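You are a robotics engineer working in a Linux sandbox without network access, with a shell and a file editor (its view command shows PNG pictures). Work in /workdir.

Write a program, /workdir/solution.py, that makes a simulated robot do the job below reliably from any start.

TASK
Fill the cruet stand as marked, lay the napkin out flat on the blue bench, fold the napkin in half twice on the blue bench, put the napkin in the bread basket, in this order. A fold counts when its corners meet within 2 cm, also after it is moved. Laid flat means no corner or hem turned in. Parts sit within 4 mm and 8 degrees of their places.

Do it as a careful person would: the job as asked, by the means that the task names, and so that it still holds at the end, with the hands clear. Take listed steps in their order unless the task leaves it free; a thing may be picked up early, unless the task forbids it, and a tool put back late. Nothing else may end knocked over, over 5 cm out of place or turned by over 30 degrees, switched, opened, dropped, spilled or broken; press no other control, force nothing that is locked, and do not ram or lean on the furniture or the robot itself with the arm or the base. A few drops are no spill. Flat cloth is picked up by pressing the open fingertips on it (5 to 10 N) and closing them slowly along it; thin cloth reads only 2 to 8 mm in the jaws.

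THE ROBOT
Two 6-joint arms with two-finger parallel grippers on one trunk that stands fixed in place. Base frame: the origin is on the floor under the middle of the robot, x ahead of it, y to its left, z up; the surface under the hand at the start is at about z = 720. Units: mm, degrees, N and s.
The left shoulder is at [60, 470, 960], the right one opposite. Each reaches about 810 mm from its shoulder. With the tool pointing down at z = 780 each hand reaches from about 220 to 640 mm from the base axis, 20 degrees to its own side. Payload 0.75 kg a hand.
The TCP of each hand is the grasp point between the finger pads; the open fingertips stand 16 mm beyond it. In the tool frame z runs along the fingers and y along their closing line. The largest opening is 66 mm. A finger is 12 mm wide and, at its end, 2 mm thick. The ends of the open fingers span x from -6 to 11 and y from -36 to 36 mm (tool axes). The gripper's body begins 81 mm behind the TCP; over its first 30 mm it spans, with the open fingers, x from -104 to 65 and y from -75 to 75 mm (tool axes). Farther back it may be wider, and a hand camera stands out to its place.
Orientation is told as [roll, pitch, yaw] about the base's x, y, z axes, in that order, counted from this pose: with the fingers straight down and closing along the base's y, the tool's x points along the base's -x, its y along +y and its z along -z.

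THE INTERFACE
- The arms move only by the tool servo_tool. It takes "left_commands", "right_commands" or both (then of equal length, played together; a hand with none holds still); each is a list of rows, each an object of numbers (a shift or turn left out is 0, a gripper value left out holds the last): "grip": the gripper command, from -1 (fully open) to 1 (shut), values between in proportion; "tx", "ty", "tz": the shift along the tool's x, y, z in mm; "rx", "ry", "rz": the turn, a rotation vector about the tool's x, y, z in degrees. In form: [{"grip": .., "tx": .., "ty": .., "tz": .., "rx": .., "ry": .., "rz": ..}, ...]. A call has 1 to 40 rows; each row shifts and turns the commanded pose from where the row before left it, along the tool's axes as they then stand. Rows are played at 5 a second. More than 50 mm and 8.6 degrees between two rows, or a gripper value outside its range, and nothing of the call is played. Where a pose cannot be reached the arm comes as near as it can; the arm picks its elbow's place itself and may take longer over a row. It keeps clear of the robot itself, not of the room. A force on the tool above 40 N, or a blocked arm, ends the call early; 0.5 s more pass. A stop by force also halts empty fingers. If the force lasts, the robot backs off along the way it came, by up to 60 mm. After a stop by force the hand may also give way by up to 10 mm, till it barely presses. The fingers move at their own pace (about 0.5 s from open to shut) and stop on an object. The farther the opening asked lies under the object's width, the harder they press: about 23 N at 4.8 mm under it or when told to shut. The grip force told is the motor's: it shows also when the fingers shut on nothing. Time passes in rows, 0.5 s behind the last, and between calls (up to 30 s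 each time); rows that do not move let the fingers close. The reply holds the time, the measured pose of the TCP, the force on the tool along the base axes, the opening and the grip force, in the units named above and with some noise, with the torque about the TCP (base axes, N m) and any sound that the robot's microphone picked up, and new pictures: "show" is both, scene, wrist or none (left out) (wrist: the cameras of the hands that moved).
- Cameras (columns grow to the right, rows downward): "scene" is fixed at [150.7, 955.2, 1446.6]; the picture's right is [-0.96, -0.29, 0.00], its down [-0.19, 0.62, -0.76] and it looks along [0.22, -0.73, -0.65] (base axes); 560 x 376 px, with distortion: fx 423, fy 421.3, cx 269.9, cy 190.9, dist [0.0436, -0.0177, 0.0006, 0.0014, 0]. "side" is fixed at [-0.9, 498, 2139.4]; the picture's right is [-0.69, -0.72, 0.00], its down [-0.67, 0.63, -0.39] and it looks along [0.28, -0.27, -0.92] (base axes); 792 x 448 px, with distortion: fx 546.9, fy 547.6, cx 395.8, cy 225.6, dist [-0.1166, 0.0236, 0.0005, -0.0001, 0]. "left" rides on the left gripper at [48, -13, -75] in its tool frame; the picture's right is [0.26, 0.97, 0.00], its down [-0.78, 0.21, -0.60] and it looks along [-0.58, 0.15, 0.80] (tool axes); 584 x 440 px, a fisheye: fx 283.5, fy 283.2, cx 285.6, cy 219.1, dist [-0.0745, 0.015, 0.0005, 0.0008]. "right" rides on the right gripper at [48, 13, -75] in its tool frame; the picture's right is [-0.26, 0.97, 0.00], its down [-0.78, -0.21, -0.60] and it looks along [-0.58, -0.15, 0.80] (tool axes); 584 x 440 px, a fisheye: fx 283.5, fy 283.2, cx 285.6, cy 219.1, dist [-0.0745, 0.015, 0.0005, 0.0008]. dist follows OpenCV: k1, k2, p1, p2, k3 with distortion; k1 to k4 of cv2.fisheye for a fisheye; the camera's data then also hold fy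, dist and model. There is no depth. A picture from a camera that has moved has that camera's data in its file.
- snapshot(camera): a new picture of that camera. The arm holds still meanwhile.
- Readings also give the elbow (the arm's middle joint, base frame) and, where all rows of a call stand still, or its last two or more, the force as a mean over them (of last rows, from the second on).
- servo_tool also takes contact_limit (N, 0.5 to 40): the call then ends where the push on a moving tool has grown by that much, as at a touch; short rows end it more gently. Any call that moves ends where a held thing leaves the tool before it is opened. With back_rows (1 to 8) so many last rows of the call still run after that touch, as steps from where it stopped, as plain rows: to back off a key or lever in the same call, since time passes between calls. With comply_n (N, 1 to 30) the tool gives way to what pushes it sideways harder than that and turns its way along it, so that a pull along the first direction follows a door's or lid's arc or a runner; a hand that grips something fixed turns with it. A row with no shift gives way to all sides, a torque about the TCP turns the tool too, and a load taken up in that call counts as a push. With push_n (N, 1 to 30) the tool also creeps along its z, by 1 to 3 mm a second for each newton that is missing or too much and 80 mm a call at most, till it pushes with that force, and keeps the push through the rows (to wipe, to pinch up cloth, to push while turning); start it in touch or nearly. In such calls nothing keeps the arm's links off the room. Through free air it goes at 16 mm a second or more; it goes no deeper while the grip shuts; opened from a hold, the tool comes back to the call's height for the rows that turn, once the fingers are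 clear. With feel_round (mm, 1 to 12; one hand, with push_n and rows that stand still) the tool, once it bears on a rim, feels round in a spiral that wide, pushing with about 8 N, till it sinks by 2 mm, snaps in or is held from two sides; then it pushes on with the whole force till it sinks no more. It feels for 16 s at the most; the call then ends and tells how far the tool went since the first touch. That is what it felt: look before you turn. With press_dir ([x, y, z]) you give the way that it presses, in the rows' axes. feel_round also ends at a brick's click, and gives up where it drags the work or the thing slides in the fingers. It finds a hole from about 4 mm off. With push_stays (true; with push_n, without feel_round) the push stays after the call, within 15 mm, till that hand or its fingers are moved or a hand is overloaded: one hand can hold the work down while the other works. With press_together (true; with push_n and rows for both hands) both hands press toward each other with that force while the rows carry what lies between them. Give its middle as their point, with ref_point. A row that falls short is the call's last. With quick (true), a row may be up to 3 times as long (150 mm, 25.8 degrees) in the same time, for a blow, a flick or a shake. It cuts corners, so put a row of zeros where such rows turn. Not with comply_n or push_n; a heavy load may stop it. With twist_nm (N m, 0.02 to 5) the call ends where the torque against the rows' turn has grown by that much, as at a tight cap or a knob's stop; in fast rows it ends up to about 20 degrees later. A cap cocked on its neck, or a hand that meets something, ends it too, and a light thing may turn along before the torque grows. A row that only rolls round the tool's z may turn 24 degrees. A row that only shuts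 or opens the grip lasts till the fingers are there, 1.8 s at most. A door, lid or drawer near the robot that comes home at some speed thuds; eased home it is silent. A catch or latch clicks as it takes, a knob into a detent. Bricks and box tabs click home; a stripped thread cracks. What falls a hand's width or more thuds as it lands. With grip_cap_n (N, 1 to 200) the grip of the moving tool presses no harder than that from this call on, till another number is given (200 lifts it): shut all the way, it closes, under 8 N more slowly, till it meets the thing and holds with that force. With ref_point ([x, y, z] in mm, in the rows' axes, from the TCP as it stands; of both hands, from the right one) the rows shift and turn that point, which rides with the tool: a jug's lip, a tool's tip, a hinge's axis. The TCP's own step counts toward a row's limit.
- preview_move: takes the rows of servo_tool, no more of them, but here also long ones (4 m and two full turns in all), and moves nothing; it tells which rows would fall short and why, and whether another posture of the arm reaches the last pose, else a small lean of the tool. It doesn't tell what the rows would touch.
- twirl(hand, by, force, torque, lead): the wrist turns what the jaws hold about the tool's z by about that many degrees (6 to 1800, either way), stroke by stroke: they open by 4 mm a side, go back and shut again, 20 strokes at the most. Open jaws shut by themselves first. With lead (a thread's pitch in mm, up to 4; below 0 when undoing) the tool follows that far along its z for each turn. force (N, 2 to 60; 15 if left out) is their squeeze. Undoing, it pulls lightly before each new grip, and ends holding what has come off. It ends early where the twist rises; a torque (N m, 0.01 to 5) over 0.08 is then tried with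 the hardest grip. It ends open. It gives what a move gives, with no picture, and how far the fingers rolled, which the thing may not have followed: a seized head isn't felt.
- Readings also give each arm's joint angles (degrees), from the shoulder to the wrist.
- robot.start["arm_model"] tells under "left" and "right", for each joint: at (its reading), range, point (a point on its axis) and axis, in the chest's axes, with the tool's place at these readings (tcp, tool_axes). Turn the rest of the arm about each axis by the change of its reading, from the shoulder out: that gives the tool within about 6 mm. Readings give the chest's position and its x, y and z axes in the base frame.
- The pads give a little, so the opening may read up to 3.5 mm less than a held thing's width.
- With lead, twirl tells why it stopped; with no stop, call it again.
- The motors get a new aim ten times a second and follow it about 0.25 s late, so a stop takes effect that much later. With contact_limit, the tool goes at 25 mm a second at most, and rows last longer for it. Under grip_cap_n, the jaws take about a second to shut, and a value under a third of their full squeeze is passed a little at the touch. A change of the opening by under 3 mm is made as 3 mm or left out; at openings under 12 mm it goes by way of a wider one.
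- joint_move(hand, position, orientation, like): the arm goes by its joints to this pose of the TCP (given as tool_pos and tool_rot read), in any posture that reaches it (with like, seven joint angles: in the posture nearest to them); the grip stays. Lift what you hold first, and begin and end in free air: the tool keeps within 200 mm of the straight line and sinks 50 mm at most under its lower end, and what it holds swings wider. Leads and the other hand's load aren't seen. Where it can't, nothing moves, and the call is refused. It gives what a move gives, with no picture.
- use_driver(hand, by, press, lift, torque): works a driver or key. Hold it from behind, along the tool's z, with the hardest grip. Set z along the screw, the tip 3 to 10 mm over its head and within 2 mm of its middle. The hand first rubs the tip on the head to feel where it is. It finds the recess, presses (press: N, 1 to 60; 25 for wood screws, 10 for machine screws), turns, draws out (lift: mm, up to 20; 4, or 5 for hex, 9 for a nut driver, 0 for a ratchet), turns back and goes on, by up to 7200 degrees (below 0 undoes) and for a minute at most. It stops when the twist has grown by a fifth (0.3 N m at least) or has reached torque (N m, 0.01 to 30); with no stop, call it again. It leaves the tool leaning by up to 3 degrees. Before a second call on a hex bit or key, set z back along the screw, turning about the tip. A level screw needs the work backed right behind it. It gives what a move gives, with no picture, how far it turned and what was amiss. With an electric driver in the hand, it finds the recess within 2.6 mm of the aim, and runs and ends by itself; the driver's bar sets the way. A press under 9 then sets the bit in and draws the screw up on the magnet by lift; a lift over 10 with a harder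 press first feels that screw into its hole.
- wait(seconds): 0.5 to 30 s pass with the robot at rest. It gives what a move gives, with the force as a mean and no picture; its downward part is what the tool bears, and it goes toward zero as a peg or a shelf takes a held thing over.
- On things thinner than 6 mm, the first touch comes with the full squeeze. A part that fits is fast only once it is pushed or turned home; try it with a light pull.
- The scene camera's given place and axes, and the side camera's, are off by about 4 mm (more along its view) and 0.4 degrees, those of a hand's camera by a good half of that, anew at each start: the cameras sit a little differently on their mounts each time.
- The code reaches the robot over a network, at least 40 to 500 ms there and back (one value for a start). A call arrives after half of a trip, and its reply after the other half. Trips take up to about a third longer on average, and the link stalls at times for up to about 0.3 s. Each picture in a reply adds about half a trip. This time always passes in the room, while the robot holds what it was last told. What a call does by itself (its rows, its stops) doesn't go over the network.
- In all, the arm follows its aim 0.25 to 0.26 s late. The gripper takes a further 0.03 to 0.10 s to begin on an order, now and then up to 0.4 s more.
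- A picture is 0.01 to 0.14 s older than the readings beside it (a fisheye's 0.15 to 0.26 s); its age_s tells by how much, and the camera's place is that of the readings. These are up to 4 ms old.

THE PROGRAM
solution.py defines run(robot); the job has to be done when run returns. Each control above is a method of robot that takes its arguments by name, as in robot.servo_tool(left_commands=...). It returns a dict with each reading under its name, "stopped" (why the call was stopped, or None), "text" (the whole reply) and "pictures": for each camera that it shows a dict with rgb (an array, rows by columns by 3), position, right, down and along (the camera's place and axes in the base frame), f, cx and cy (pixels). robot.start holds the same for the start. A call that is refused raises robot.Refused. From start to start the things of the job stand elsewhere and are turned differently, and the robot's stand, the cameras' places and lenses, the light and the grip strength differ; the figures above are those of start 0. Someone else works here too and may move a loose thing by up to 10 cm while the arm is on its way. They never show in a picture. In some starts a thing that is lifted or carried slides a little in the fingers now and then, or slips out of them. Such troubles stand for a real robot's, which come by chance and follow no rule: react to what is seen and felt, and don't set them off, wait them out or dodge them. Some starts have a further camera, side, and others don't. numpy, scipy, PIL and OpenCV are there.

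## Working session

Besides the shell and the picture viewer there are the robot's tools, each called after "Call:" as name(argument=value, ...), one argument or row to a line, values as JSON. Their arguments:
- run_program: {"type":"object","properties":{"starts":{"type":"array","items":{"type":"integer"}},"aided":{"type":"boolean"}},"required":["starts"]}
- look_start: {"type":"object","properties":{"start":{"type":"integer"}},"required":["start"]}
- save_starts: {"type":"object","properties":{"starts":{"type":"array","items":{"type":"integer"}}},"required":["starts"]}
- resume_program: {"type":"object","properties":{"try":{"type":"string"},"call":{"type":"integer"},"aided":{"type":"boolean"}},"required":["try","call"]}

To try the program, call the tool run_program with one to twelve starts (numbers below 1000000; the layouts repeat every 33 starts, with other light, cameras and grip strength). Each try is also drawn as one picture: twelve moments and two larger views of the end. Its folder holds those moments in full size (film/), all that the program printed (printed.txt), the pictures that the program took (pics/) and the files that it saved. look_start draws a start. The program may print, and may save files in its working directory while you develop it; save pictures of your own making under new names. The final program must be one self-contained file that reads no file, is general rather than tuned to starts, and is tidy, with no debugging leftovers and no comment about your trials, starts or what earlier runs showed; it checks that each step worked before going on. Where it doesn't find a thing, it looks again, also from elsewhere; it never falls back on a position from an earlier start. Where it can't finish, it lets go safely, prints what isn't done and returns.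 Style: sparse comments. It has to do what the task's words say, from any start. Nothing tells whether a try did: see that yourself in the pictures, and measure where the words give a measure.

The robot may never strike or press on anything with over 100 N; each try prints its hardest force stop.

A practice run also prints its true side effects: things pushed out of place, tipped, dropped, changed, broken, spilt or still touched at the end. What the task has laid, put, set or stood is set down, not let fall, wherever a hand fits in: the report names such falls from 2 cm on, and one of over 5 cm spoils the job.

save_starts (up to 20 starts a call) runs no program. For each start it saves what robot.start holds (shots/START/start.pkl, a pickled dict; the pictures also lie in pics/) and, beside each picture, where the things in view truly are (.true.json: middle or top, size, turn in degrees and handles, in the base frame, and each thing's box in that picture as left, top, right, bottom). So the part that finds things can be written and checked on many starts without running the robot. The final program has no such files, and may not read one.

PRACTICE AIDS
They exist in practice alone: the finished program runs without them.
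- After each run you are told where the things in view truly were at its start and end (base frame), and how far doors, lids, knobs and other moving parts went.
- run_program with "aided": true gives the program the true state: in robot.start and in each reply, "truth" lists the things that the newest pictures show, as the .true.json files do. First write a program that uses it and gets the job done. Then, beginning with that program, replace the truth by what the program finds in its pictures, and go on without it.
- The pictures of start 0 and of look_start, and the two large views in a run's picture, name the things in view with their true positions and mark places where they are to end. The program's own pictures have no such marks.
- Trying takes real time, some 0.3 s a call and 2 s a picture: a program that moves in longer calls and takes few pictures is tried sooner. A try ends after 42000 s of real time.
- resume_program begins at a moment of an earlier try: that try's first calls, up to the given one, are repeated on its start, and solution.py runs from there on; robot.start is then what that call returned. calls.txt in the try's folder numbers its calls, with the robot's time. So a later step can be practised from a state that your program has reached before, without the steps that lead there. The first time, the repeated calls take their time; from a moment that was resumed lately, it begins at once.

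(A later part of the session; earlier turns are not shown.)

```bash
cd /workdir; cat dev/parts/10_base.py
```

```text
"""Fills the cruet stand, spreads the napkin, folds it twice and lays it in the bread basket."""
import contextlib
import functools
import itertools
import re

import cv2
import numpy as np
from scipy import ndimage
from scipy.optimize import least_squares
from scipy.spatial import cKDTree
from scipy.spatial.transform import Rotation

BENCH_Z = 720.0
UP = np.array([0.0, 0.0, 1.0])
SOFTNESS = np.array([0.33, 0.2, 0.15, 0.4, 0.4, 0.4])  # degrees a newton metre
TOOL_DOWN = np.diag([-1.0, 1.0, -1.0])


class Unfinished(Exception):
    """The job cannot be carried on."""


class Mishap(Exception):
    """A move went wrong; the step can be begun again."""


# ---------------------------------------------------------------- geometry

def turn(vector):
    return Rotation.from_rotvec(np.radians(vector)).as_matrix()


def turn_of(matrix):
    return np.degrees(Rotation.from_matrix(matrix).as_rotvec())


def about_z(angle):
    c, s = np.cos(np.radians(angle)), np.sin(np.radians(angle))
    return np.array([[c, -s, 0], [s, c, 0], [0, 0, 1.0]])


def about_y(angle):
    c, s = np.cos(np.radians(angle)), np.sin(np.radians(angle))
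    return np.array([[c, 0, s], [0, 1.0, 0], [-s, 0, c]])


def tool_axes(angles):
    roll, pitch, yaw = angles
    c, s = np.cos(np.radians(roll)), np.sin(np.radians(roll))
    return about_z(yaw) @ about_y(pitch) @ np.array([[1.0, 0, 0], [0, c, -s], [0, s, c]]) @ TOOL_DOWN


def tool_angles(axes):
    return Rotation.from_matrix(axes @ TOOL_DOWN).as_euler("xyz", degrees=True)


def wrap(angle):
    return (angle + 180) % 360 - 180


def norm(vector):
    return np.linalg.norm(vector, axis=-1)


def unit(vector):
    vector = np.asarray(vector, float)
    return vector / (norm(vector)[..., None] + 1e-12)


def heading(vector):
    return np.degrees(np.arctan2(vector[1], vector[0]))


def toward(angle):
    return np.array([np.cos(np.radians(angle)), np.sin(np.radians(angle))])


def at_height(points, z):
    points = np.asarray(points, float)[..., :2]
    return np.concatenate([points, np.full(points.shape[:-1] + (1,), z)], -1)


def raised(pose, height):
    return np.asarray(pose, float) + [0, 0, height, 0, 0, 0]


# ---------------------------------------------------------------- cameras

class View:
    """A picture with its camera's pose; a hand's picture follows that arm's calibration."""

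    def __init__(self, picture, arm=None):
        self.rgb = np.asarray(picture["rgb"])
        self.focal = np.array([picture["f"], picture.get("fy", picture["f"])], float)
        self.middle = np.array([picture["cx"], picture["cy"]], float)
        self.dist = np.array(picture.get("dist", np.zeros(5)), float)
        self.fisheye = picture.get("model") == "fisheye"
        axes = np.array([picture["right"], picture["down"], picture["along"]], float).T
        self.told = np.array(picture["position"], float), Rotation.from_matrix(axes).as_matrix()
        self.arm = arm
        self.position, self.axes = self.told
        if arm:
            self.joints, self.width = arm.joints.copy(), arm.width
            self.told_tool = arm.forward(self.joints)
            self.update()

    def pose_with(self, errors):
        p0, r0 = self.told_tool
        p1, r1 = self.arm.frame(self.joints, errors)
        return (p1 + r1 @ (r0.T @ (self.told[0] - p0) + errors[6:9]),
                r1 @ turn(errors[9:12]) @ r0.T @ self.told[1])

    def update(self):
        if self.arm:
            self.position, self.axes = self.pose_with(self.arm.errors)
            self.tool = self.arm.frame(self.joints)
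        return self

    def project(self, points, pose=None):
        position, axes = pose or (self.position, self.axes)
        local = (np.asarray(points, float) - position) @ axes
        xy, z, k = local[..., :2], local[..., 2:], self.dist
        if self.fisheye:
            radius = norm(xy)[..., None] + 1e-9
            angle = np.minimum(np.arctan2(radius, z), 1.6)
            s = angle ** 2
            flat = xy / radius * angle * (1 + s * (k[0] + s * (k[1] + s * (k[2] + s * k[3]))))
        else:
            xy = np.clip(xy / np.maximum(z, 1), -1.6, 1.6)
            s = np.sum(xy ** 2, -1, keepdims=True)
            flat = (xy * (1 + s * (k[0] + s * (k[1] + s * k[4])))
                    + 2 * xy.prod(-1, keepdims=True) * k[[2, 3]] + (s + 2 * xy ** 2) * k[[3, 2]])
        return flat * self.focal + self.middle

    def rays(self, pixels):
        flat = (np.asarray(pixels, float) - self.middle) / self.focal
        k, seen = self.dist, norm(flat)[..., None] + 1e-9
        true = seen
        for _ in range(8):
            s = true ** 2
            true = seen / (1 + s * (k[0] + s * (k[1] + (s * (k[2] + s * k[3]) if self.fisheye else 0))))
        angle = true if self.fisheye else np.arctan(true)
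        return np.concatenate([flat / seen * np.sin(angle), np.cos(angle)], -1) @ self.axes.T

    def on_plane(self, pixels, z):
        rays = self.rays(pixels)
        return self.position + rays * ((z - self.position[2]) / np.minimum(rays[..., 2:], -1e-3))


def sample(image, pixels, border=0):
    grid = np.asarray(pixels, np.float32)
    shape = grid.shape[:-1]
    count = int(np.prod(shape))
    flat = np.zeros((-(-count // 1024) * 1024, 2), np.float32)
    flat[:count] = grid.reshape(-1, 2)
    values = cv2.remap(image, flat.reshape(-1, 1024, 2), None, cv2.INTER_LINEAR, borderValue=(border,) * 4)
    return values.reshape((-1,) + image.shape[2:])[:count].reshape(shape + image.shape[2:])


def disc(radius):
    return cv2.getStructuringElement(cv2.MORPH_ELLIPSE, (2 * int(radius) + 1,) * 2)


class Grid:
    """A level raster: rows run along x, columns along y."""

    def __init__(self, low, high, step):
        self.low, self.step = np.array(low, float), step
        self.shape = tuple(np.ceil((np.array(high) - self.low) / step).astype(int))
        self.points = self.point(np.stack(np.indices(self.shape), -1))

    def point(self, cell):
        return self.low + np.asarray(cell) * self.step

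    def cell(self, point):
        return (np.asarray(point)[..., :2] - self.low) / self.step

    def read(self, image, points, border=0):
        return sample(image, self.cell(points)[..., ::-1], border)


# ---------------------------------------------------------------- arms

class Arm:
    """Poses are true ones, as [x, y, z, roll, pitch, yaw] with the yaw not wrapped."""

    def __init__(self, start, name):
        self.name, self.side = name, 1 if name == "left" else -1
        model, used = start["arm_model"][name], [0, 1, 3, 4, 5, 6]
        points = np.array(model["point"])[used] + start["chest position"]
        self.shoulder = points[1]
        self.upper, self.fore = norm(points[2] - points[1]), norm(points[4] - points[2])
        self.hand = norm(np.array(model["tcp"]) + start["chest position"] - points[4])
        self.crank = np.degrees(np.arccos(self.fore / self.upper))
        self.limits = np.array(model["range"])[used]
        self.errors = np.zeros(15)  # joint zeros, the camera's shift and turn on its mount, the shoulder's shift
        self.grip = -1.0
        self.read(start)
        self.command = self.joints - self.lag(self.joints)[0]
        self.goal = self.pose()

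    def read(self, reply):
        self.force = np.array(reply[self.name + "_force"], float)
        self.width = reply[self.name + "_grip_width"]
        told = np.array(reply[self.name + "_joint angles"], float)[[0, 1, 3, 4, 5, 6]]
        fine = self.inverse(np.array(reply[self.name + "_tool_pos"]),
                            tool_axes(reply[self.name + "_tool_rot"]), told)[0]
        self.joints = fine if np.abs(fine - told).max() < 0.5 else told

    def forward(self, q):
        base = about_z(-self.side * q[0])
        fore = base @ about_y(q[1] + q[2])
        axes = fore @ about_z(-self.side * q[3]) @ about_y(q[4]) @ about_z(-self.side * q[5])
        elbow = self.shoulder + self.upper * (base @ about_y(q[1] + self.crank))[:, 2]
        return elbow + self.fore * fore[:, 2] + self.hand * axes[:, 2], axes

    def inverse(self, position, axes, near):
        """Joint angles for a pose, and how many degrees the elbow is from being stretched."""
        wrist = position - self.hand * axes[:, 2] - self.shoulder
        span, azimuth = norm(wrist), heading(wrist)
        cosine = (span ** 2 - self.upper ** 2 - self.fore ** 2) / (2 * self.upper * self.fore)
        bend = np.arccos(np.clip(cosine, -1, 1))
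        lift = np.degrees(np.arctan2(norm(wrist[:2]), wrist[2])
                          - np.arctan2(self.fore * np.sin(bend), self.upper + self.fore * np.cos(bend)))
        bend = np.degrees(bend)
        rest = (about_z(azimuth) @ about_y(lift + bend)).T @ axes
        first, last = heading(rest[:, 2]), heading([-rest[2, 0], rest[2, 1]])
        middle = np.degrees(np.arccos(np.clip(rest[2, 2], -1, 1)))
        options = np.array([[-self.side * azimuth, lift - self.crank, bend + self.crank,
                             -self.side * (first + flip), middle * (1 - flip / 90), -self.side * (last + flip)]
                            for flip in (0, 180)])
        options = near + wrap(options - near)
        q = options[np.argmin(np.abs(options - near)[:, 3:].sum(1))]
        return q, bend - 10 if cosine < 1 else -10 - 100 * (cosine - 1)

    def posture(self, pose, most_twist=100):
        """The usual joint angles for a pose, with the wrist bent downward and its roll told by the yaw."""
        roll = self.side * (pose[5] - heading(pose[:2] - self.shoulder[:2]))
        q, spare = self.solve(pose, np.array([0, 0, 90, 0, 80, roll]))
        if wrap(q[4]) < 0 or abs(q[3]) > 60:
            twist = wrap(q[3] + 180 * (wrap(q[4]) < 0))
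            q, spare = self.solve(pose, np.array([0, 0, 90, twist, 60, roll - twist]))
        return q, min(spare, q[4] - 12, most_twist - abs(q[3]))

    def frame(self, joints=None, errors=None):
        errors = self.errors if errors is None else errors
        position, axes = self.forward((self.joints if joints is None else joints) + errors[:6])
        return position + errors[12:], axes

    def solve(self, pose, near):
        """The readings at which the tool truly has this pose, and how many degrees the joints have to spare."""
        q, spare = self.inverse(pose[:3] - self.errors[12:], tool_axes(pose[3:]), near + self.errors[:6])
        # a stretched elbow may come back bent the wrong way
        q = q - self.errors[:6] + max(0, self.crank + 12 - q[2]) * np.array([0, -0.5, 1, 0, -0.5, 0])
        return q, min(spare, (q - self.limits[:, 0]).min(), (self.limits[:, 1] - q).min(), q[2] - self.crank - 10)

    def pose(self, joints=None):
        joints = self.joints if joints is None else joints
        position, axes = self.frame(joints)
        angles = tool_angles(axes)
        expected = self.side * (joints[5] - joints[0])
        angles[2] = expected + wrap(angles[2] - expected)
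        return np.r_[position, angles]

    def lag(self, q):
        """How far the soft joints sag from their command, and how far friction lets them trail it."""
        sines = np.sin(np.radians([q[1] + self.crank, q[1] + q[2], q[1] + q[2] + q[4]]))
        elbow = 3.0 * sines[1] + 0.65 * sines[2]
        shoulder = 5.4 * sines[0] + elbow
        return (np.array([0, 0.2 * shoulder, 0.12 * elbow, 0, 0, 0]),
                np.array([0.18, 0.5 + 0.11 * abs(shoulder), 0.45, 0.15, 0.25, 0.18]))

    def give(self, force):
        """How far a force on the fingers shifts and turns the tool."""
        here, axes = self.frame()
        slopes = np.array([self.frame(self.joints + step)[0] - here for step in np.eye(6)])
        there, bent = self.frame(self.joints + SOFTNESS * (slopes @ force) * 0.0573)
        return np.r_[there - here, wrap(tool_angles(bent) - tool_angles(axes))]

    def drag(self):
        """Where each joint stands in its friction band: 1 when it is being drawn upward, -1 downward."""
        sag, friction = self.lag(self.joints)
        return (self.command + sag - self.joints) / friction

    def assume(self, drag):
        sag, friction = self.lag(self.joints)
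        self.command = self.joints - sag + drag * friction

    def rows(self, poses, grips):
        """Servo rows that lead through the poses; with each, its joint command and how the joints then move."""
        q, drag = self.joints, np.clip(self.drag(), -1, 1)
        position, axes = self.forward(self.command)
        rows, states, run = [], [], np.zeros(6)
        for pose, grip in zip(poses, grips):
            step = self.solve(pose, q)[0] - q
            q, drag = q + step, np.clip(drag + step / 0.06, -1, 1)
            run = np.where(run * step > 0, run, 0) + step
            sag, friction = self.lag(q)
            aim, aim_axes = self.forward(q - sag + drag * friction)
            shift, twist = axes.T @ (aim - position), turn_of(axes.T @ aim_axes)
            shift, twist = shift * min(1, 49.5 / (norm(shift) + 1e-9)), twist * min(1, 8.5 / (norm(twist) + 1e-9))
            position, axes = position + axes @ shift, axes @ turn(twist)
            rows.append(dict(zip(("tx", "ty", "tz", "rx", "ry", "rz", "grip"), map(float, [*shift, *twist, grip]))))
            states.append((self.inverse(position, axes, q)[0], run))
        return rows, states


def grip_for(width):
    return float(np.clip(1 - width / 33.0, -1, 1))


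class Rig:
    def __init__(self, robot):
        self.robot = robot
        self.left, self.right = Arm(robot.start, "left"), Arm(robot.start, "right")
        self.arms = [self.left, self.right]
        self.fixed = [name for name in ("side", "scene") if name in robot.start["pictures"]]
        self.rested = True

    def other(self, arm):
        return self.right if arm is self.left else self.left

    def note(self, reply):
        self.reply, self.rested = reply, False
        for arm in self.arms:
            arm.read(reply)
        return reply["stopped"]

    def play(self, paths, grips=None, pressing=False, **options):
        """Plays equally long lists of poses, one a row; returns why it was stopped, or None."""
        first, count = 0, len(next(iter(paths.values())))
        grips = {arm: np.broadcast_to((grips or {}).get(arm, arm.grip), count) for arm in paths}
        while first < count:
            last = first + int(np.ceil((count - first) / np.ceil((count - first) / 40)))
            commands, states = {}, {}
            for arm, path in paths.items():
                commands[arm.name + "_commands"], states[arm] = arm.rows(path[first:last], grips[arm][first:last])
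            stopped = self.note(self.robot.servo_tool(**commands, **options))
            cut = re.search(r"(?:the arm can:|stopped in) row (\d+)", self.reply["text"])
            if cut:
                last = min(last, first + max(1, int(cut[1])))
            for arm, path in paths.items():
                (arm.command, run), arm.goal = states[arm][last - first - 1], np.array(path[last - 1])
                arm.grip = float(grips[arm][last - 1])
                if stopped or cut and norm(arm.pose()[:3] - arm.goal[:3]) > 12:
                    arm.command, arm.goal = arm.joints - arm.lag(arm.joints)[0], arm.pose()
                elif not pressing:
                    known = np.where(np.abs(run) > 1, np.sign(run), 0)
                    arm.assume(np.clip(arm.drag(), np.where(known > 0, 0.8, -1.2), np.where(known < 0, -0.8, 1.2)))
            # bunched cloth that settles in the jaws is told as lost
            if stopped and not ("left the tool" in stopped and all(1 < arm.width < 12 for arm in paths)):
                return stopped
            if any(norm(arm.goal[:3] - path[last - 1][:3]) > 60 for arm, path in paths.items()):
                return "out of reach"
            first = last
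        return None

    def move(self, routes, speed=170, grips=None, **options):
        """Moves the arms together along straight lines through their waypoints."""
        routes = {arm: np.vstack([arm.goal, np.atleast_2d(route)]) for arm, route in routes.items()}
        paths = {arm: [] for arm in routes}
        for leg in range(len(next(iter(routes.values()))) - 1):
            steps = np.array([route[leg + 1] - route[leg] for route in routes.values()])
            count = int(max(norm(steps[:, :3]).max() / (speed / 5), norm(steps[:, 3:]).max() / 7)) + 1
            for (arm, route), step in zip(routes.items(), steps):
                paths[arm] += [route[leg] + step * (k + 1) / count for k in range(count)]
        return self.play(paths, grips, **options)

    def travel(self, routes, speed=170, grips=None):
        stopped = self.move(routes, speed, grips)
        if stopped:
            raise Mishap("an arm was stopped on its way: " + stopped)

    def settle(self, arms, within=1.0, tries=4):
        for _ in range(tries):
            off = [arm for arm in arms if norm(arm.pose()[:3] - arm.goal[:3]) > within]
            if not off:
                break
            self.play({arm: [arm.goal] for arm in off})

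    def set_grip(self, grips, rows=2, **options):
        commands = {}
        for arm, grip in grips.items():
            commands[arm.name + "_commands"] = [{"grip": float(g)} for g in np.linspace(arm.grip, grip, rows + 1)[1:]]
            arm.grip = grip
        return self.note(self.robot.servo_tool(**commands, **options))

    def wait(self, seconds):
        self.note(self.robot.wait(seconds=seconds))
        self.rested = True

    def look(self, camera):
        arm = camera if isinstance(camera, Arm) else None
        if arm and not self.rested:
            self.wait(0.5)
        name = arm.name if arm else camera
        return View(self.robot.snapshot(camera=name)["pictures"][name], arm)
```

```bash
cd /workdir; ls runs/126_start34 runs/125_start34 runs/124_start34 | tr '\n' ' '; cat dev/pairs.py; cat dev/x_a2.py | head -30; diff dev/parts_120/75_scoop.py dev/parts/75_scoop.py | grep '^<' | head -120
```

```text
runs/124_start34: calls.txt ck_740.3_fold1.0.pkl ck_800.9_held.pkl ck_850.3_fold2.9.pkl film film.png look00.pkl look09.pkl near01.pkl near02.pkl near03.pkl near04.pkl near05.pkl near06.pkl near07.pkl near08.pkl pics printed.txt solution.py top00.png top01.png top02.png top03.png top04.png top05.png top06.png top07.png top08.png top09.png  runs/125_start34: calls.txt ck_740.0_fold1.0.pkl ck_853.5_fold2.7.pkl film film.png look00.pkl look07.pkl near01.pkl near02.pkl near03.pkl near04.pkl near05.pkl near06.pkl pics printed.txt solution.py top00.png top01.png top02.png top03.png top04.png top05.png top06.png top07.png  runs/126_start34: calls.txt ck_740.0_fold1.0.pkl ck_820.7_fold1.6.pkl film film.png look00.pkl look06.pkl near01.pkl near02.pkl near03.pkl near04.pkl near05.pkl pics printed.txt solution.py top00.png top01.png top02.png top03.png top04.png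 top05.png top06.png """pairs.py cols scale RUN:k,k : both wrist views"""
import sys,cv2,numpy as np
cols=int(sys.argv[1]); sc=float(sys.argv[2]); ims=[]
for a in sys.argv[3:]:
    r,ks=a.split(':')
    ims+=[cv2.resize(im,(int(1168*sc),int(440*sc)),interpolation=cv2.INTER_AREA) for k in ks.split(',') for im in [cv2.imread('/workdir/runs/%s/top%02d.png'%(r,int(k)))] if im is not None]
ims+=[ims[0]*0]*(-len(ims)%cols)
cv2.imwrite('/workdir/dev/o.png',np.vstack([np.hstack(ims[k:k+cols]) for k in range(0,len(ims),cols)]))
from x_f import *
def shot(D,tag,*arms):
    V=[D.g.look(a) for a in arms or D.g.arms]; keepview('near%02d.pkl'%D.k,*V,tag=tag,oc=D.say(tag)); D.put(np.hstack([(255*(v.rgb/255.)**.7).astype(np.uint8) for v in V]),tag)
def probe(robot,last=52,force=10,along=49,inside=25,slope=52,gape=28):
    D=Dev(robot); g,S,H,K=D.g,D.S,D.H,D.K; previews(g)
    N=H.see('fold1'); fl,nl,nr,fr=N.upright; s=Scoop(g.right,nr,fr-nr,N.middle,6); c=Scoop(g.left,nl,fl-nl,N.middle); arm=g.left
    ends={c:Scoop(g.left,fl,nl-fl,N.middle),s:Scoop(g.right,fr,nr-fr,N.middle,6)}
    print('reach',g.right.posture(s.pose(56,0,0,gape)),g.right.posture(ends[s].pose(49,20,10,0,FLIP,43)))
    pose=sloped(arm,s.point(along,inside,6),heading(-s.inward),slope,-90); place=along+(66-last)/2
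    g.travel({g.right:[s.pose(place,-70,200,0,-45,46),s.pose(place,-24,65,0,-45,46),s.pose(place,-20,20,gape)],arm:[raised(pose,180),raised(pose,60),raised(pose,20)]},200,{g.right:grip_for(gape),arm:-1})
    g.travel({arm:[raised(pose,8)]},60); g.settle([arm],1.5,3); H.touch_down({arm:pose},force); D.say('down')
    H.work_jaws({arm:arm.goal},{arm:s.along},last); print(arm.width,tip_of(arm.pose()),s.point(place,inside,0)); shot(D,'arched')
    K.together([s],lambda s:[s.pose(place,-16,5,gape)],100); g.settle([s.arm],1.5,3)
    K.together([s],lambda s:[s.pose(place,-16,-4,gape)],20,pressing=True); floor=s.height(); print('floor',floor)
    for i,h in ENTRY:
        K.together([s],lambda s:[s.pose(place,i,floor+h,gape)],40,pressing=True); x=WHY_(g.reply)
        if x: print(i,x)
    shot(D,'under')
    K.together([s],lambda s:[s.pose(place,DEEP,floor+8,gape)],40); K.jaws([s],lambda s,w:s.pose(place,DEEP,floor+8,w),gape,0); print('clamp',s.arm.width,tip_of(s.arm.pose()),s.point(place,DEEP,8)); shot(D,'clamped')
    H.work_jaws({arm:arm.goal},{arm:np.zeros(2)},66); H.lift_off([arm]); shot(D,'let')
    K.together([c],lambda s:[s.pose(along+4,-14,80,0,-45,46)],150,GAPE); K.slide_in({c:along+4}); K.clamp([c],along); D.ck('held')
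    K.together(ends,lambda s:[s.pose(along+23,DEEP,68)],70); shot(D,'lifted'); print([K.left_behind(k) for k in ends])
    sol.FROM_END=along; sol.LANDED=(along-3,19,30)
    K.together(ends,lambda s:[K.arc(s,ends[s],share) for share in np.linspace(0,1,13)[3:]],110); g.settle(g.arms,2,3); shot(D,'over')
    over=lambda s,i,h,w:s.pose(along-3,i,h,w,FLIP,SLOPE+5); e,f=ends.values()
    K.together([e,f],lambda s:[over(s,19,22 if s is e else 12,0)],60); shot(D,'laid')
    K.jaws([e],lambda s,w:over(s,19,22,w),0,30); K.together([e],lambda s:[over(s,-14,24,30),over(s,-25,70,30)],60); D.say('left off')
    K.jaws([f],lambda s,w:over(s,19,12,w),0,30); K.together([f],lambda s:[over(s,-14,12,30),over(s,-25,70,30)],60); shot(D,'right off')
    K.withdraw([e,f],FLIP); H.see('fold2')
< SLOPE, SKEW, FLIP = 38.0, 18.0, 158.0
< GAPE = 40.0
< DEEP, FROM_END = 24.0, 32.0
< LIFTED, LANDED = (55, DEEP, 68), (29, 19, 10)
<     def __init__(self, arm, corner, along, middle, skew=SKEW):
<         self.arm, self.corner, self.along, self.skew = arm, corner, unit(along), np.tan(np.radians(skew))
<         self.inward = across * np.sign(across @ (middle - corner))
<     def biting(self, along, inside, height):
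<         return sloped(self.arm, self.point(along, inside, height), heading(self.inward), 54, -90)
< 
<     def hem(self, view, places):
<         """How high the cloth's lower edge appears at places along this side."""
<         heights = np.arange(-14, 26, 0.5)
<         points = self.point(0, 2, 0) + places[:, None, None] * np.r_[self.along, 0] + heights[:, None] * UP
<         rgb = sample(smooth(view, 0.8), view.project(points))
<         warm = hues(rgb)[1]
<         middle = (np.median(warm[:, :6]) + np.percentile(warm[:, -12:][warm[:, -12:] > np.median(warm[:, :6]) + 0.06], 15)) / 2
<         cloth = rgb[..., 0] - rgb[..., 2] > middle * (rgb[..., 0] + rgb[..., 2]) + 6
<         cloth = ndimage.binary_opening(cloth, np.ones((1, 3)))
<         return np.where(cloth.any(1), heights[cloth.argmax(1)], np.nan)
< 
<     def tunnel(self, view, nominal):
<         """The place along this side where a finger finds the most room under the cloth, and that room."""
<         places = np.arange(nominal - 55, nominal + 56.0)
<         edge = self.hem(view, places)
<         known = np.flatnonzero(~np.isnan(edge))
<         if len(known) < 60:
<             return nominal, 0
<         first = known[0] + np.argmin(edge[known[0]:known[0] + 12]) if known[0] or edge[0] > 15 else 0
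<         edge = ndimage.median_filter(np.interp(places, places[known], edge[known]), 3)[first:]
<         rise = edge - ndimage.grey_opening(edge, 61, mode="nearest")
<         room = ndimage.minimum_filter1d(rise, 11, mode="constant")
<         best = np.argmax(room - 0.08 * np.abs(places[first:] - nominal))
<         return places[first + best], room[best]
< 
<     def hump(self, scoop):
<         """Raises a hump near the corner by friction; returns where a finger can get under both layers, or None."""
<         rig, arm = self.rig, scoop.arm
<         along, nominal, first, last = 37, 43, 46, 18
<         self.together([scoop], lambda s: [s.biting(along, -17, 207) + [20, 0, 0, 0, 0, 0]], 220, first)
<         for _ in range(2):
<             self.together([scoop], lambda s: [s.biting(along, 0, 60), s.biting(along, 23, 45)], 160, first)
<             self.together([scoop], lambda s: [s.biting(along, 23, 19)], 90)
<             self.hands.bite({arm: scoop.biting(along, 23, 7)}, {arm: scoop.along}, last, 12)
<             self.debug("bitten")
<             self.together([scoop], lambda s: [raised(arm.goal, 3)], 40)
<             rig.set_grip({arm: grip_for(last + 22)}, 4)
<             self.together([scoop], lambda s: [raised(arm.goal, 35)], 120)
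<             self.together([scoop], lambda s: [s.biting(nominal, -25, 40), s.biting(nominal, -25, 16)], 120, 66)
<             view = rig.look(arm)
<             place, room = scoop.tunnel(view, nominal)
<             self.debug("tunnel", [scoop])  # dev
<             print("tunnel", place, room, scoop.hem(view, np.arange(nominal - 36, nominal + 37, 6.0)))  # dev
<             self.together([scoop], lambda s: [s.biting(nominal, -25, 60)], 120, GAPE)
<             if room > 4 and abs(place - nominal) < 20:
<                 return place
<         return None
< 
<     def feel_bench(self, places):
<         """Sets the lower fingers down beside the cloth; returns the heights at which they touch."""
<         self.together(places, lambda s: [s.pose(places[s], -14, height, GAPE) for height in (20, 5)], 120, GAPE)
<         self.rig.settle([scoop.arm for scoop in places], 1.5, 3)
<         self.together(places, lambda s: [s.pose(places[s], -14, -4, GAPE)], 20, pressing=True)
<         return {scoop: scoop.height() for scoop in places}
< 
<     def slide_in(self, places):
<         """Leads the lower fingers under the cloth, just clear of the bench."""
<         floors = self.feel_bench(places)
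<             pose = lambda s: s.pose(places[s] - s.skew * (inside + 14) / 2, inside, floors[s] + height, GAPE)
<             self.together(places, lambda s: [pose(s)], 40, pressing=True)
< 
<     def clamp(self, scoops, along):
<         self.together(scoops, lambda s: [s.pose(along, DEEP, 16, GAPE)], 50)
<         self.rig.settle([scoop.arm for scoop in scoops], 2, 2)
<         self.jaws(scoops, lambda s, width: s.pose(along, DEEP, 16, width), GAPE, 0)
<         print("clamp", [scoop.arm.width for scoop in scoops])  # dev
<         self.debug("clamped", scoops)  # dev
< 
<     def take_corners(self, places):
<         self.together(places, lambda s: [s.pose(places[s], -14, 65, 0, -45, 46)], 120, GAPE)
<         self.slide_in(places)
<         self.clamp(places, FROM_END)
< 
<     def take_end(self, creased, open_):
<         """Clamps both corners of the strip's end, one under its crease and one through a hump."""
<         self.together([creased], lambda s: [s.pose(46, -60, 200, 0, -45, 46)], 220, GAPE)
<         place = self.hump(open_)
<         if place is None:
<             return False
<         self.take_corners({creased: FROM_END + 8, open_: place})
<         if creased.arm.width < 0.6 <= open_.arm.width:
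<             self.together([creased], lambda s: [s.pose(FROM_END, 0, 65, 0, -20, 46)], 100)
<             self.take_corners({creased: self.hump(creased) or FROM_END + 8})
<         return True
<         self.jaws(scoops, lambda s, width: s.pose(grasp - 2, DEEP, 9, width), 0, 20)
<         self.together(scoops, lambda s: [s.pose(grasp - 2, -14, 9, 20), s.pose(grasp, -25, 70, 20)], 60)
<         first, last = start.point(FROM_END, DEEP, 16), end.point(*LANDED)
<         return sloped(start.arm, first + ahead * (last - first) + 95 * high * UP,
<                       start.way + share * wrap(end.way - start.way), SLOPE + 5 * share - 15 * high, FLIP * share)
<         sides = (rig.left, near_left, far_left), (rig.right, near_right, far_right)
<         ends = {Scoop(arm, near, far - near, napkin.middle): Scoop(arm, far, near - far, napkin.middle)
<                 for arm, near, far in sides}
<         if not self.take_end(*ends):
<             self.withdraw(ends)
<             return False
<         self.together(ends, lambda s: [s.pose(*LIFTED)], 70)
<         self.debug("lifted", ends)  # dev
<         shares = np.linspace(0, 1, 13)
<         self.together(ends, lambda s: [self.arc(s, ends[s], share) for share in shares[3:-1]], 110)
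<         self.together(ends, lambda s: [self.arc(s, ends[s], 1)], 60)
<         rig.settle(rig.arms, 2, 3)
<         self.debug("laid")  # dev
<         scoops = list(ends.values())
<         over = lambda s, inside, height, width: s.pose(LANDED[0], inside, height, width, FLIP, SLOPE + 5)
<         self.jaws(scoops, lambda s, width: over(s, *LANDED[1:], width), 0, 16)
<         self.together(scoops, lambda s: [over(s, -12, 10, 16), over(s, -25, 70, 16)], 60)
<         self.withdraw(scoops, FLIP)
<         crease, middle = Scoop(arm, near, far - near, napkin.middle, 0), norm(far - near) / 2
<         self.together([crease], lambda s: [s.pose(middle, -14, 200, GAPE)], 200, GAPE)
<         self.slide_in({crease: middle})
```

View /workdir/dev/o.png

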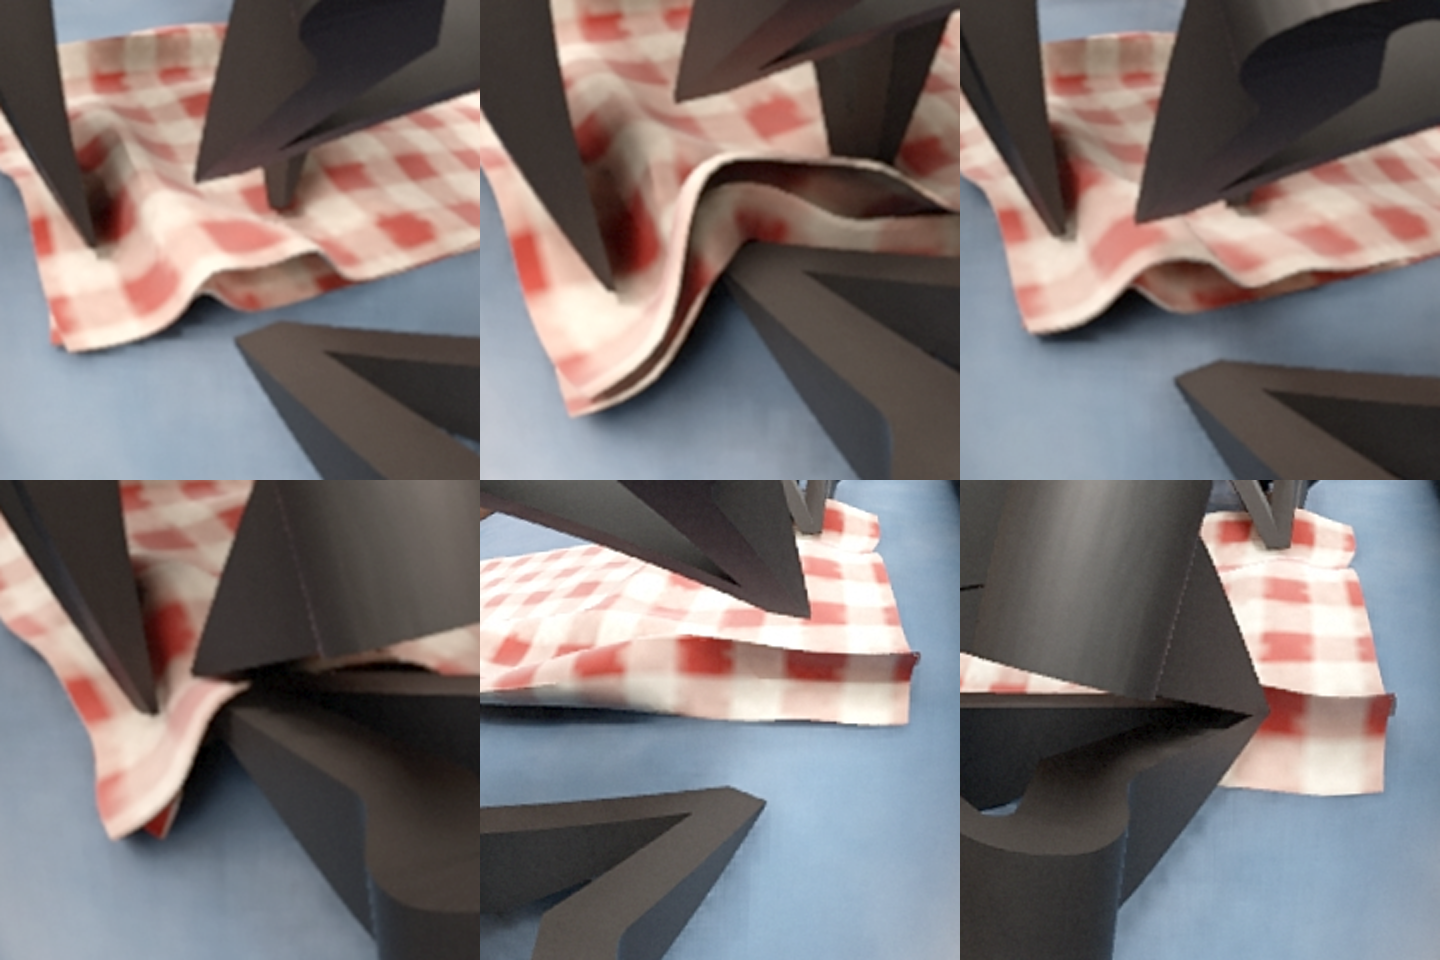

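```bash
cd /workdir; grep -H "^clamp \[.*,.*\]" runs/{093,102,120}_*/out.txt | sed 's/runs.//; s/out.txt.//' | tr '\n' ';'; echo; cat runs/126_start34/printed.txt | cut -c1-200; cat runs/124_start34/printed.txt | cut -c1-200
```

```text
093_start19/clamp [0.1 0.8] [2.2, 2.0];093_start19/clamp [0.3 0.9] [2.0, 2.2];093_start22/clamp [0.9 1. ] [1.7, 2.0];093_start27/clamp [0.4 0.8] [2.2, 2.1];102_start24/clamp [0.0, 2.0];102_start25/clamp [1.9, 1.9];102_start25/clamp [1.4, 1.9];102_start29/clamp [1.8, 2.2];102_start29/clamp [2.0, 2.2];102_start31/clamp [1.7, 2.0];102_start32/clamp [0.0, 2.0];102_start32/clamp [0.0, 1.7];102_start32/clamp [0.0, 1.7];120_start34/clamp [0.0, 0.0];120_start34/clamp [1.7, 1.7];120_start34/clamp [1.7, 1.7];120_start36/clamp [0.0, 1.6];120_start37/clamp [1.5, 1.9];120_start37/clamp [1.9, 1.5];120_start40/clamp [2.2, 2.2];120_start43/clamp [2.3, 2.2];120_start43/clamp [0.0, 2.0];120_start45/clamp [2.0, 1.7];120_start45/clamp [1.7, 2.0];
 737 pic0 fold1 [[253, -88, 1], [258, -92, 3], [588, -58, 7], [587, -62, 7]] 0.48 top 24 gaps [6, 4]
   seen 0.481 [334. 156. 338. 156.]  [4. 3. 2. 7.] [6. 4.] [15, 14, 21, 17] [157. 157.]
place 46.20909183360488
 755 pic1 arched [[266, -91, 4], [267, -94, 5], [583, -60, 6], [582, -64, 7]] 0.46 top 24 gaps [3, 4]
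clamp 1.7
 770 pic2 clamped [[277, -90, 3], [269, -91, 8], [581, -63, 6], [580, -67, 7]] 0.45 top 25 gaps [9, 4]
 784 pic3 arched [[271, -92, 4], [262, -92, 11], [581, -63, 6], [580, -67, 7]] 0.45 top 25 gaps [11, 4]
clamp 0.0
 798 pic4 clamped [[271, -92, 1], [261, -93, 9], [581, -63, 6], [580, -67, 7]] 0.45 top 25 gaps [12, 4]
under [np.float64(0.7952380952380952), np.float64(0.919047619047619)]
 803 pic5 lifted [[270, -97, 1], [293, -93, 74], [581, -63, 6], [580, -67, 7]] 0.45 top 86 gaps [76, 4]
 818 pic6 fold1 [[257, -95, 1], [266, -106, 8], [581, -63, 6], [580, -67, 7]] 0.47 top 24 gaps [15, 4]
   seen 0.476 [322. 155. 338. 159.]  [2. 0. 4. 7.] [4. 5.] [22, 14, 21, 14] [163. 157.]
 737 pic0 fold1 [[253, -88, 1], [258, -92, 3], [588, -58, 7], [587, -62, 7]] 0.48 top 24 gaps [6, 4]
   seen 0.481 [334. 156. 337. 156.]  [3. 3. 2. 7.] [6. 4.] [16, 14, 21, 17] [157. 157.]
reach (array([ 39.9,  42.1, 115.7,  96.3,  44.7, -60.5]), np.float64(3.7044891416796304)) (array([ 30.4,  62.6,  61.5,  57.9,  46.6, 149.4]), np.float64(7.447350349406207))
 750 down [[255, -91, 1], [260, -95, 4], [588, -58, 7], [587, -62, 7]] 0.47 top 24 gaps [6, 4]
51.5 [304.4 -66.8 726.8] [308.8 -63.2 720. ]
 753 arched [[264, -93, 3], [268, -96, 3], [582, -61, 6], [581, -64, 7]] 0.46 top 24 gaps [4, 3]
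floor 0.010474701862108304
 766 under [[268, -92, 9], [271, -92, 15], [582, -61, 7], [581, -65, 7]] 0.45 top 32 gaps [6, 4]
clamp 2.2 [309.5 -63.7 728.5] [308.9 -64.2 728. ]
 772 clamped [[278, -94, 4], [277, -94, 9], [580, -63, 6], [579, -67, 7]] 0.45 top 24 gaps [5, 4]
 779 let [[270, -92, 5], [270, -92, 8], [580, -63, 6], [579, -67, 7]] 0.45 top 25 gaps [3, 4]
clamp [1.7]
 804 lifted [[287, -91, 68], [286, -87, 70], [580, -63, 6], [579, -67, 7]] 0.42 top 82 gaps [4, 4]
[np.float64(0.0), np.float64(0.0)]
 818 over [[562, -50, 67], [582, -55, 37], [581, -63, 5], [580, -67, 6]] 0.23 top 67 gaps [36, 66, 33, 65, 33, 4]
 821 laid [[545, -36, 43], [580, -60, 16], [579, -66, 5], [581, -67, 5]] 0.23 top 43 gaps [50, 59, 12, 60, 13, 2]
 827 left off [[544, -36, 42], [580, -61, 16], [579, -66, 7], [580, -67, 6]] 0.23 top 42 gaps [50, 57, 10, 59, 11, 1]
 832 right off [[554, -42, 40], [593, -63, 1], [579, -66, 2], [581, -68, 1]] 0.24 top 40 gaps [59, 51, 14, 54, 13, 2]
 847 pic9 fold2 [[554, -42, 40], [593, -63, 1], [579, -66, 2], [581, -68, 1]] 0.24 top 40 gaps [59, 51, 14, 54, 13, 2]
   seen 0.242 [170. 153. 165. 164.]  [4. 7. 5. 5.] [6. 5.] [14, 20, 12, 17] 
```

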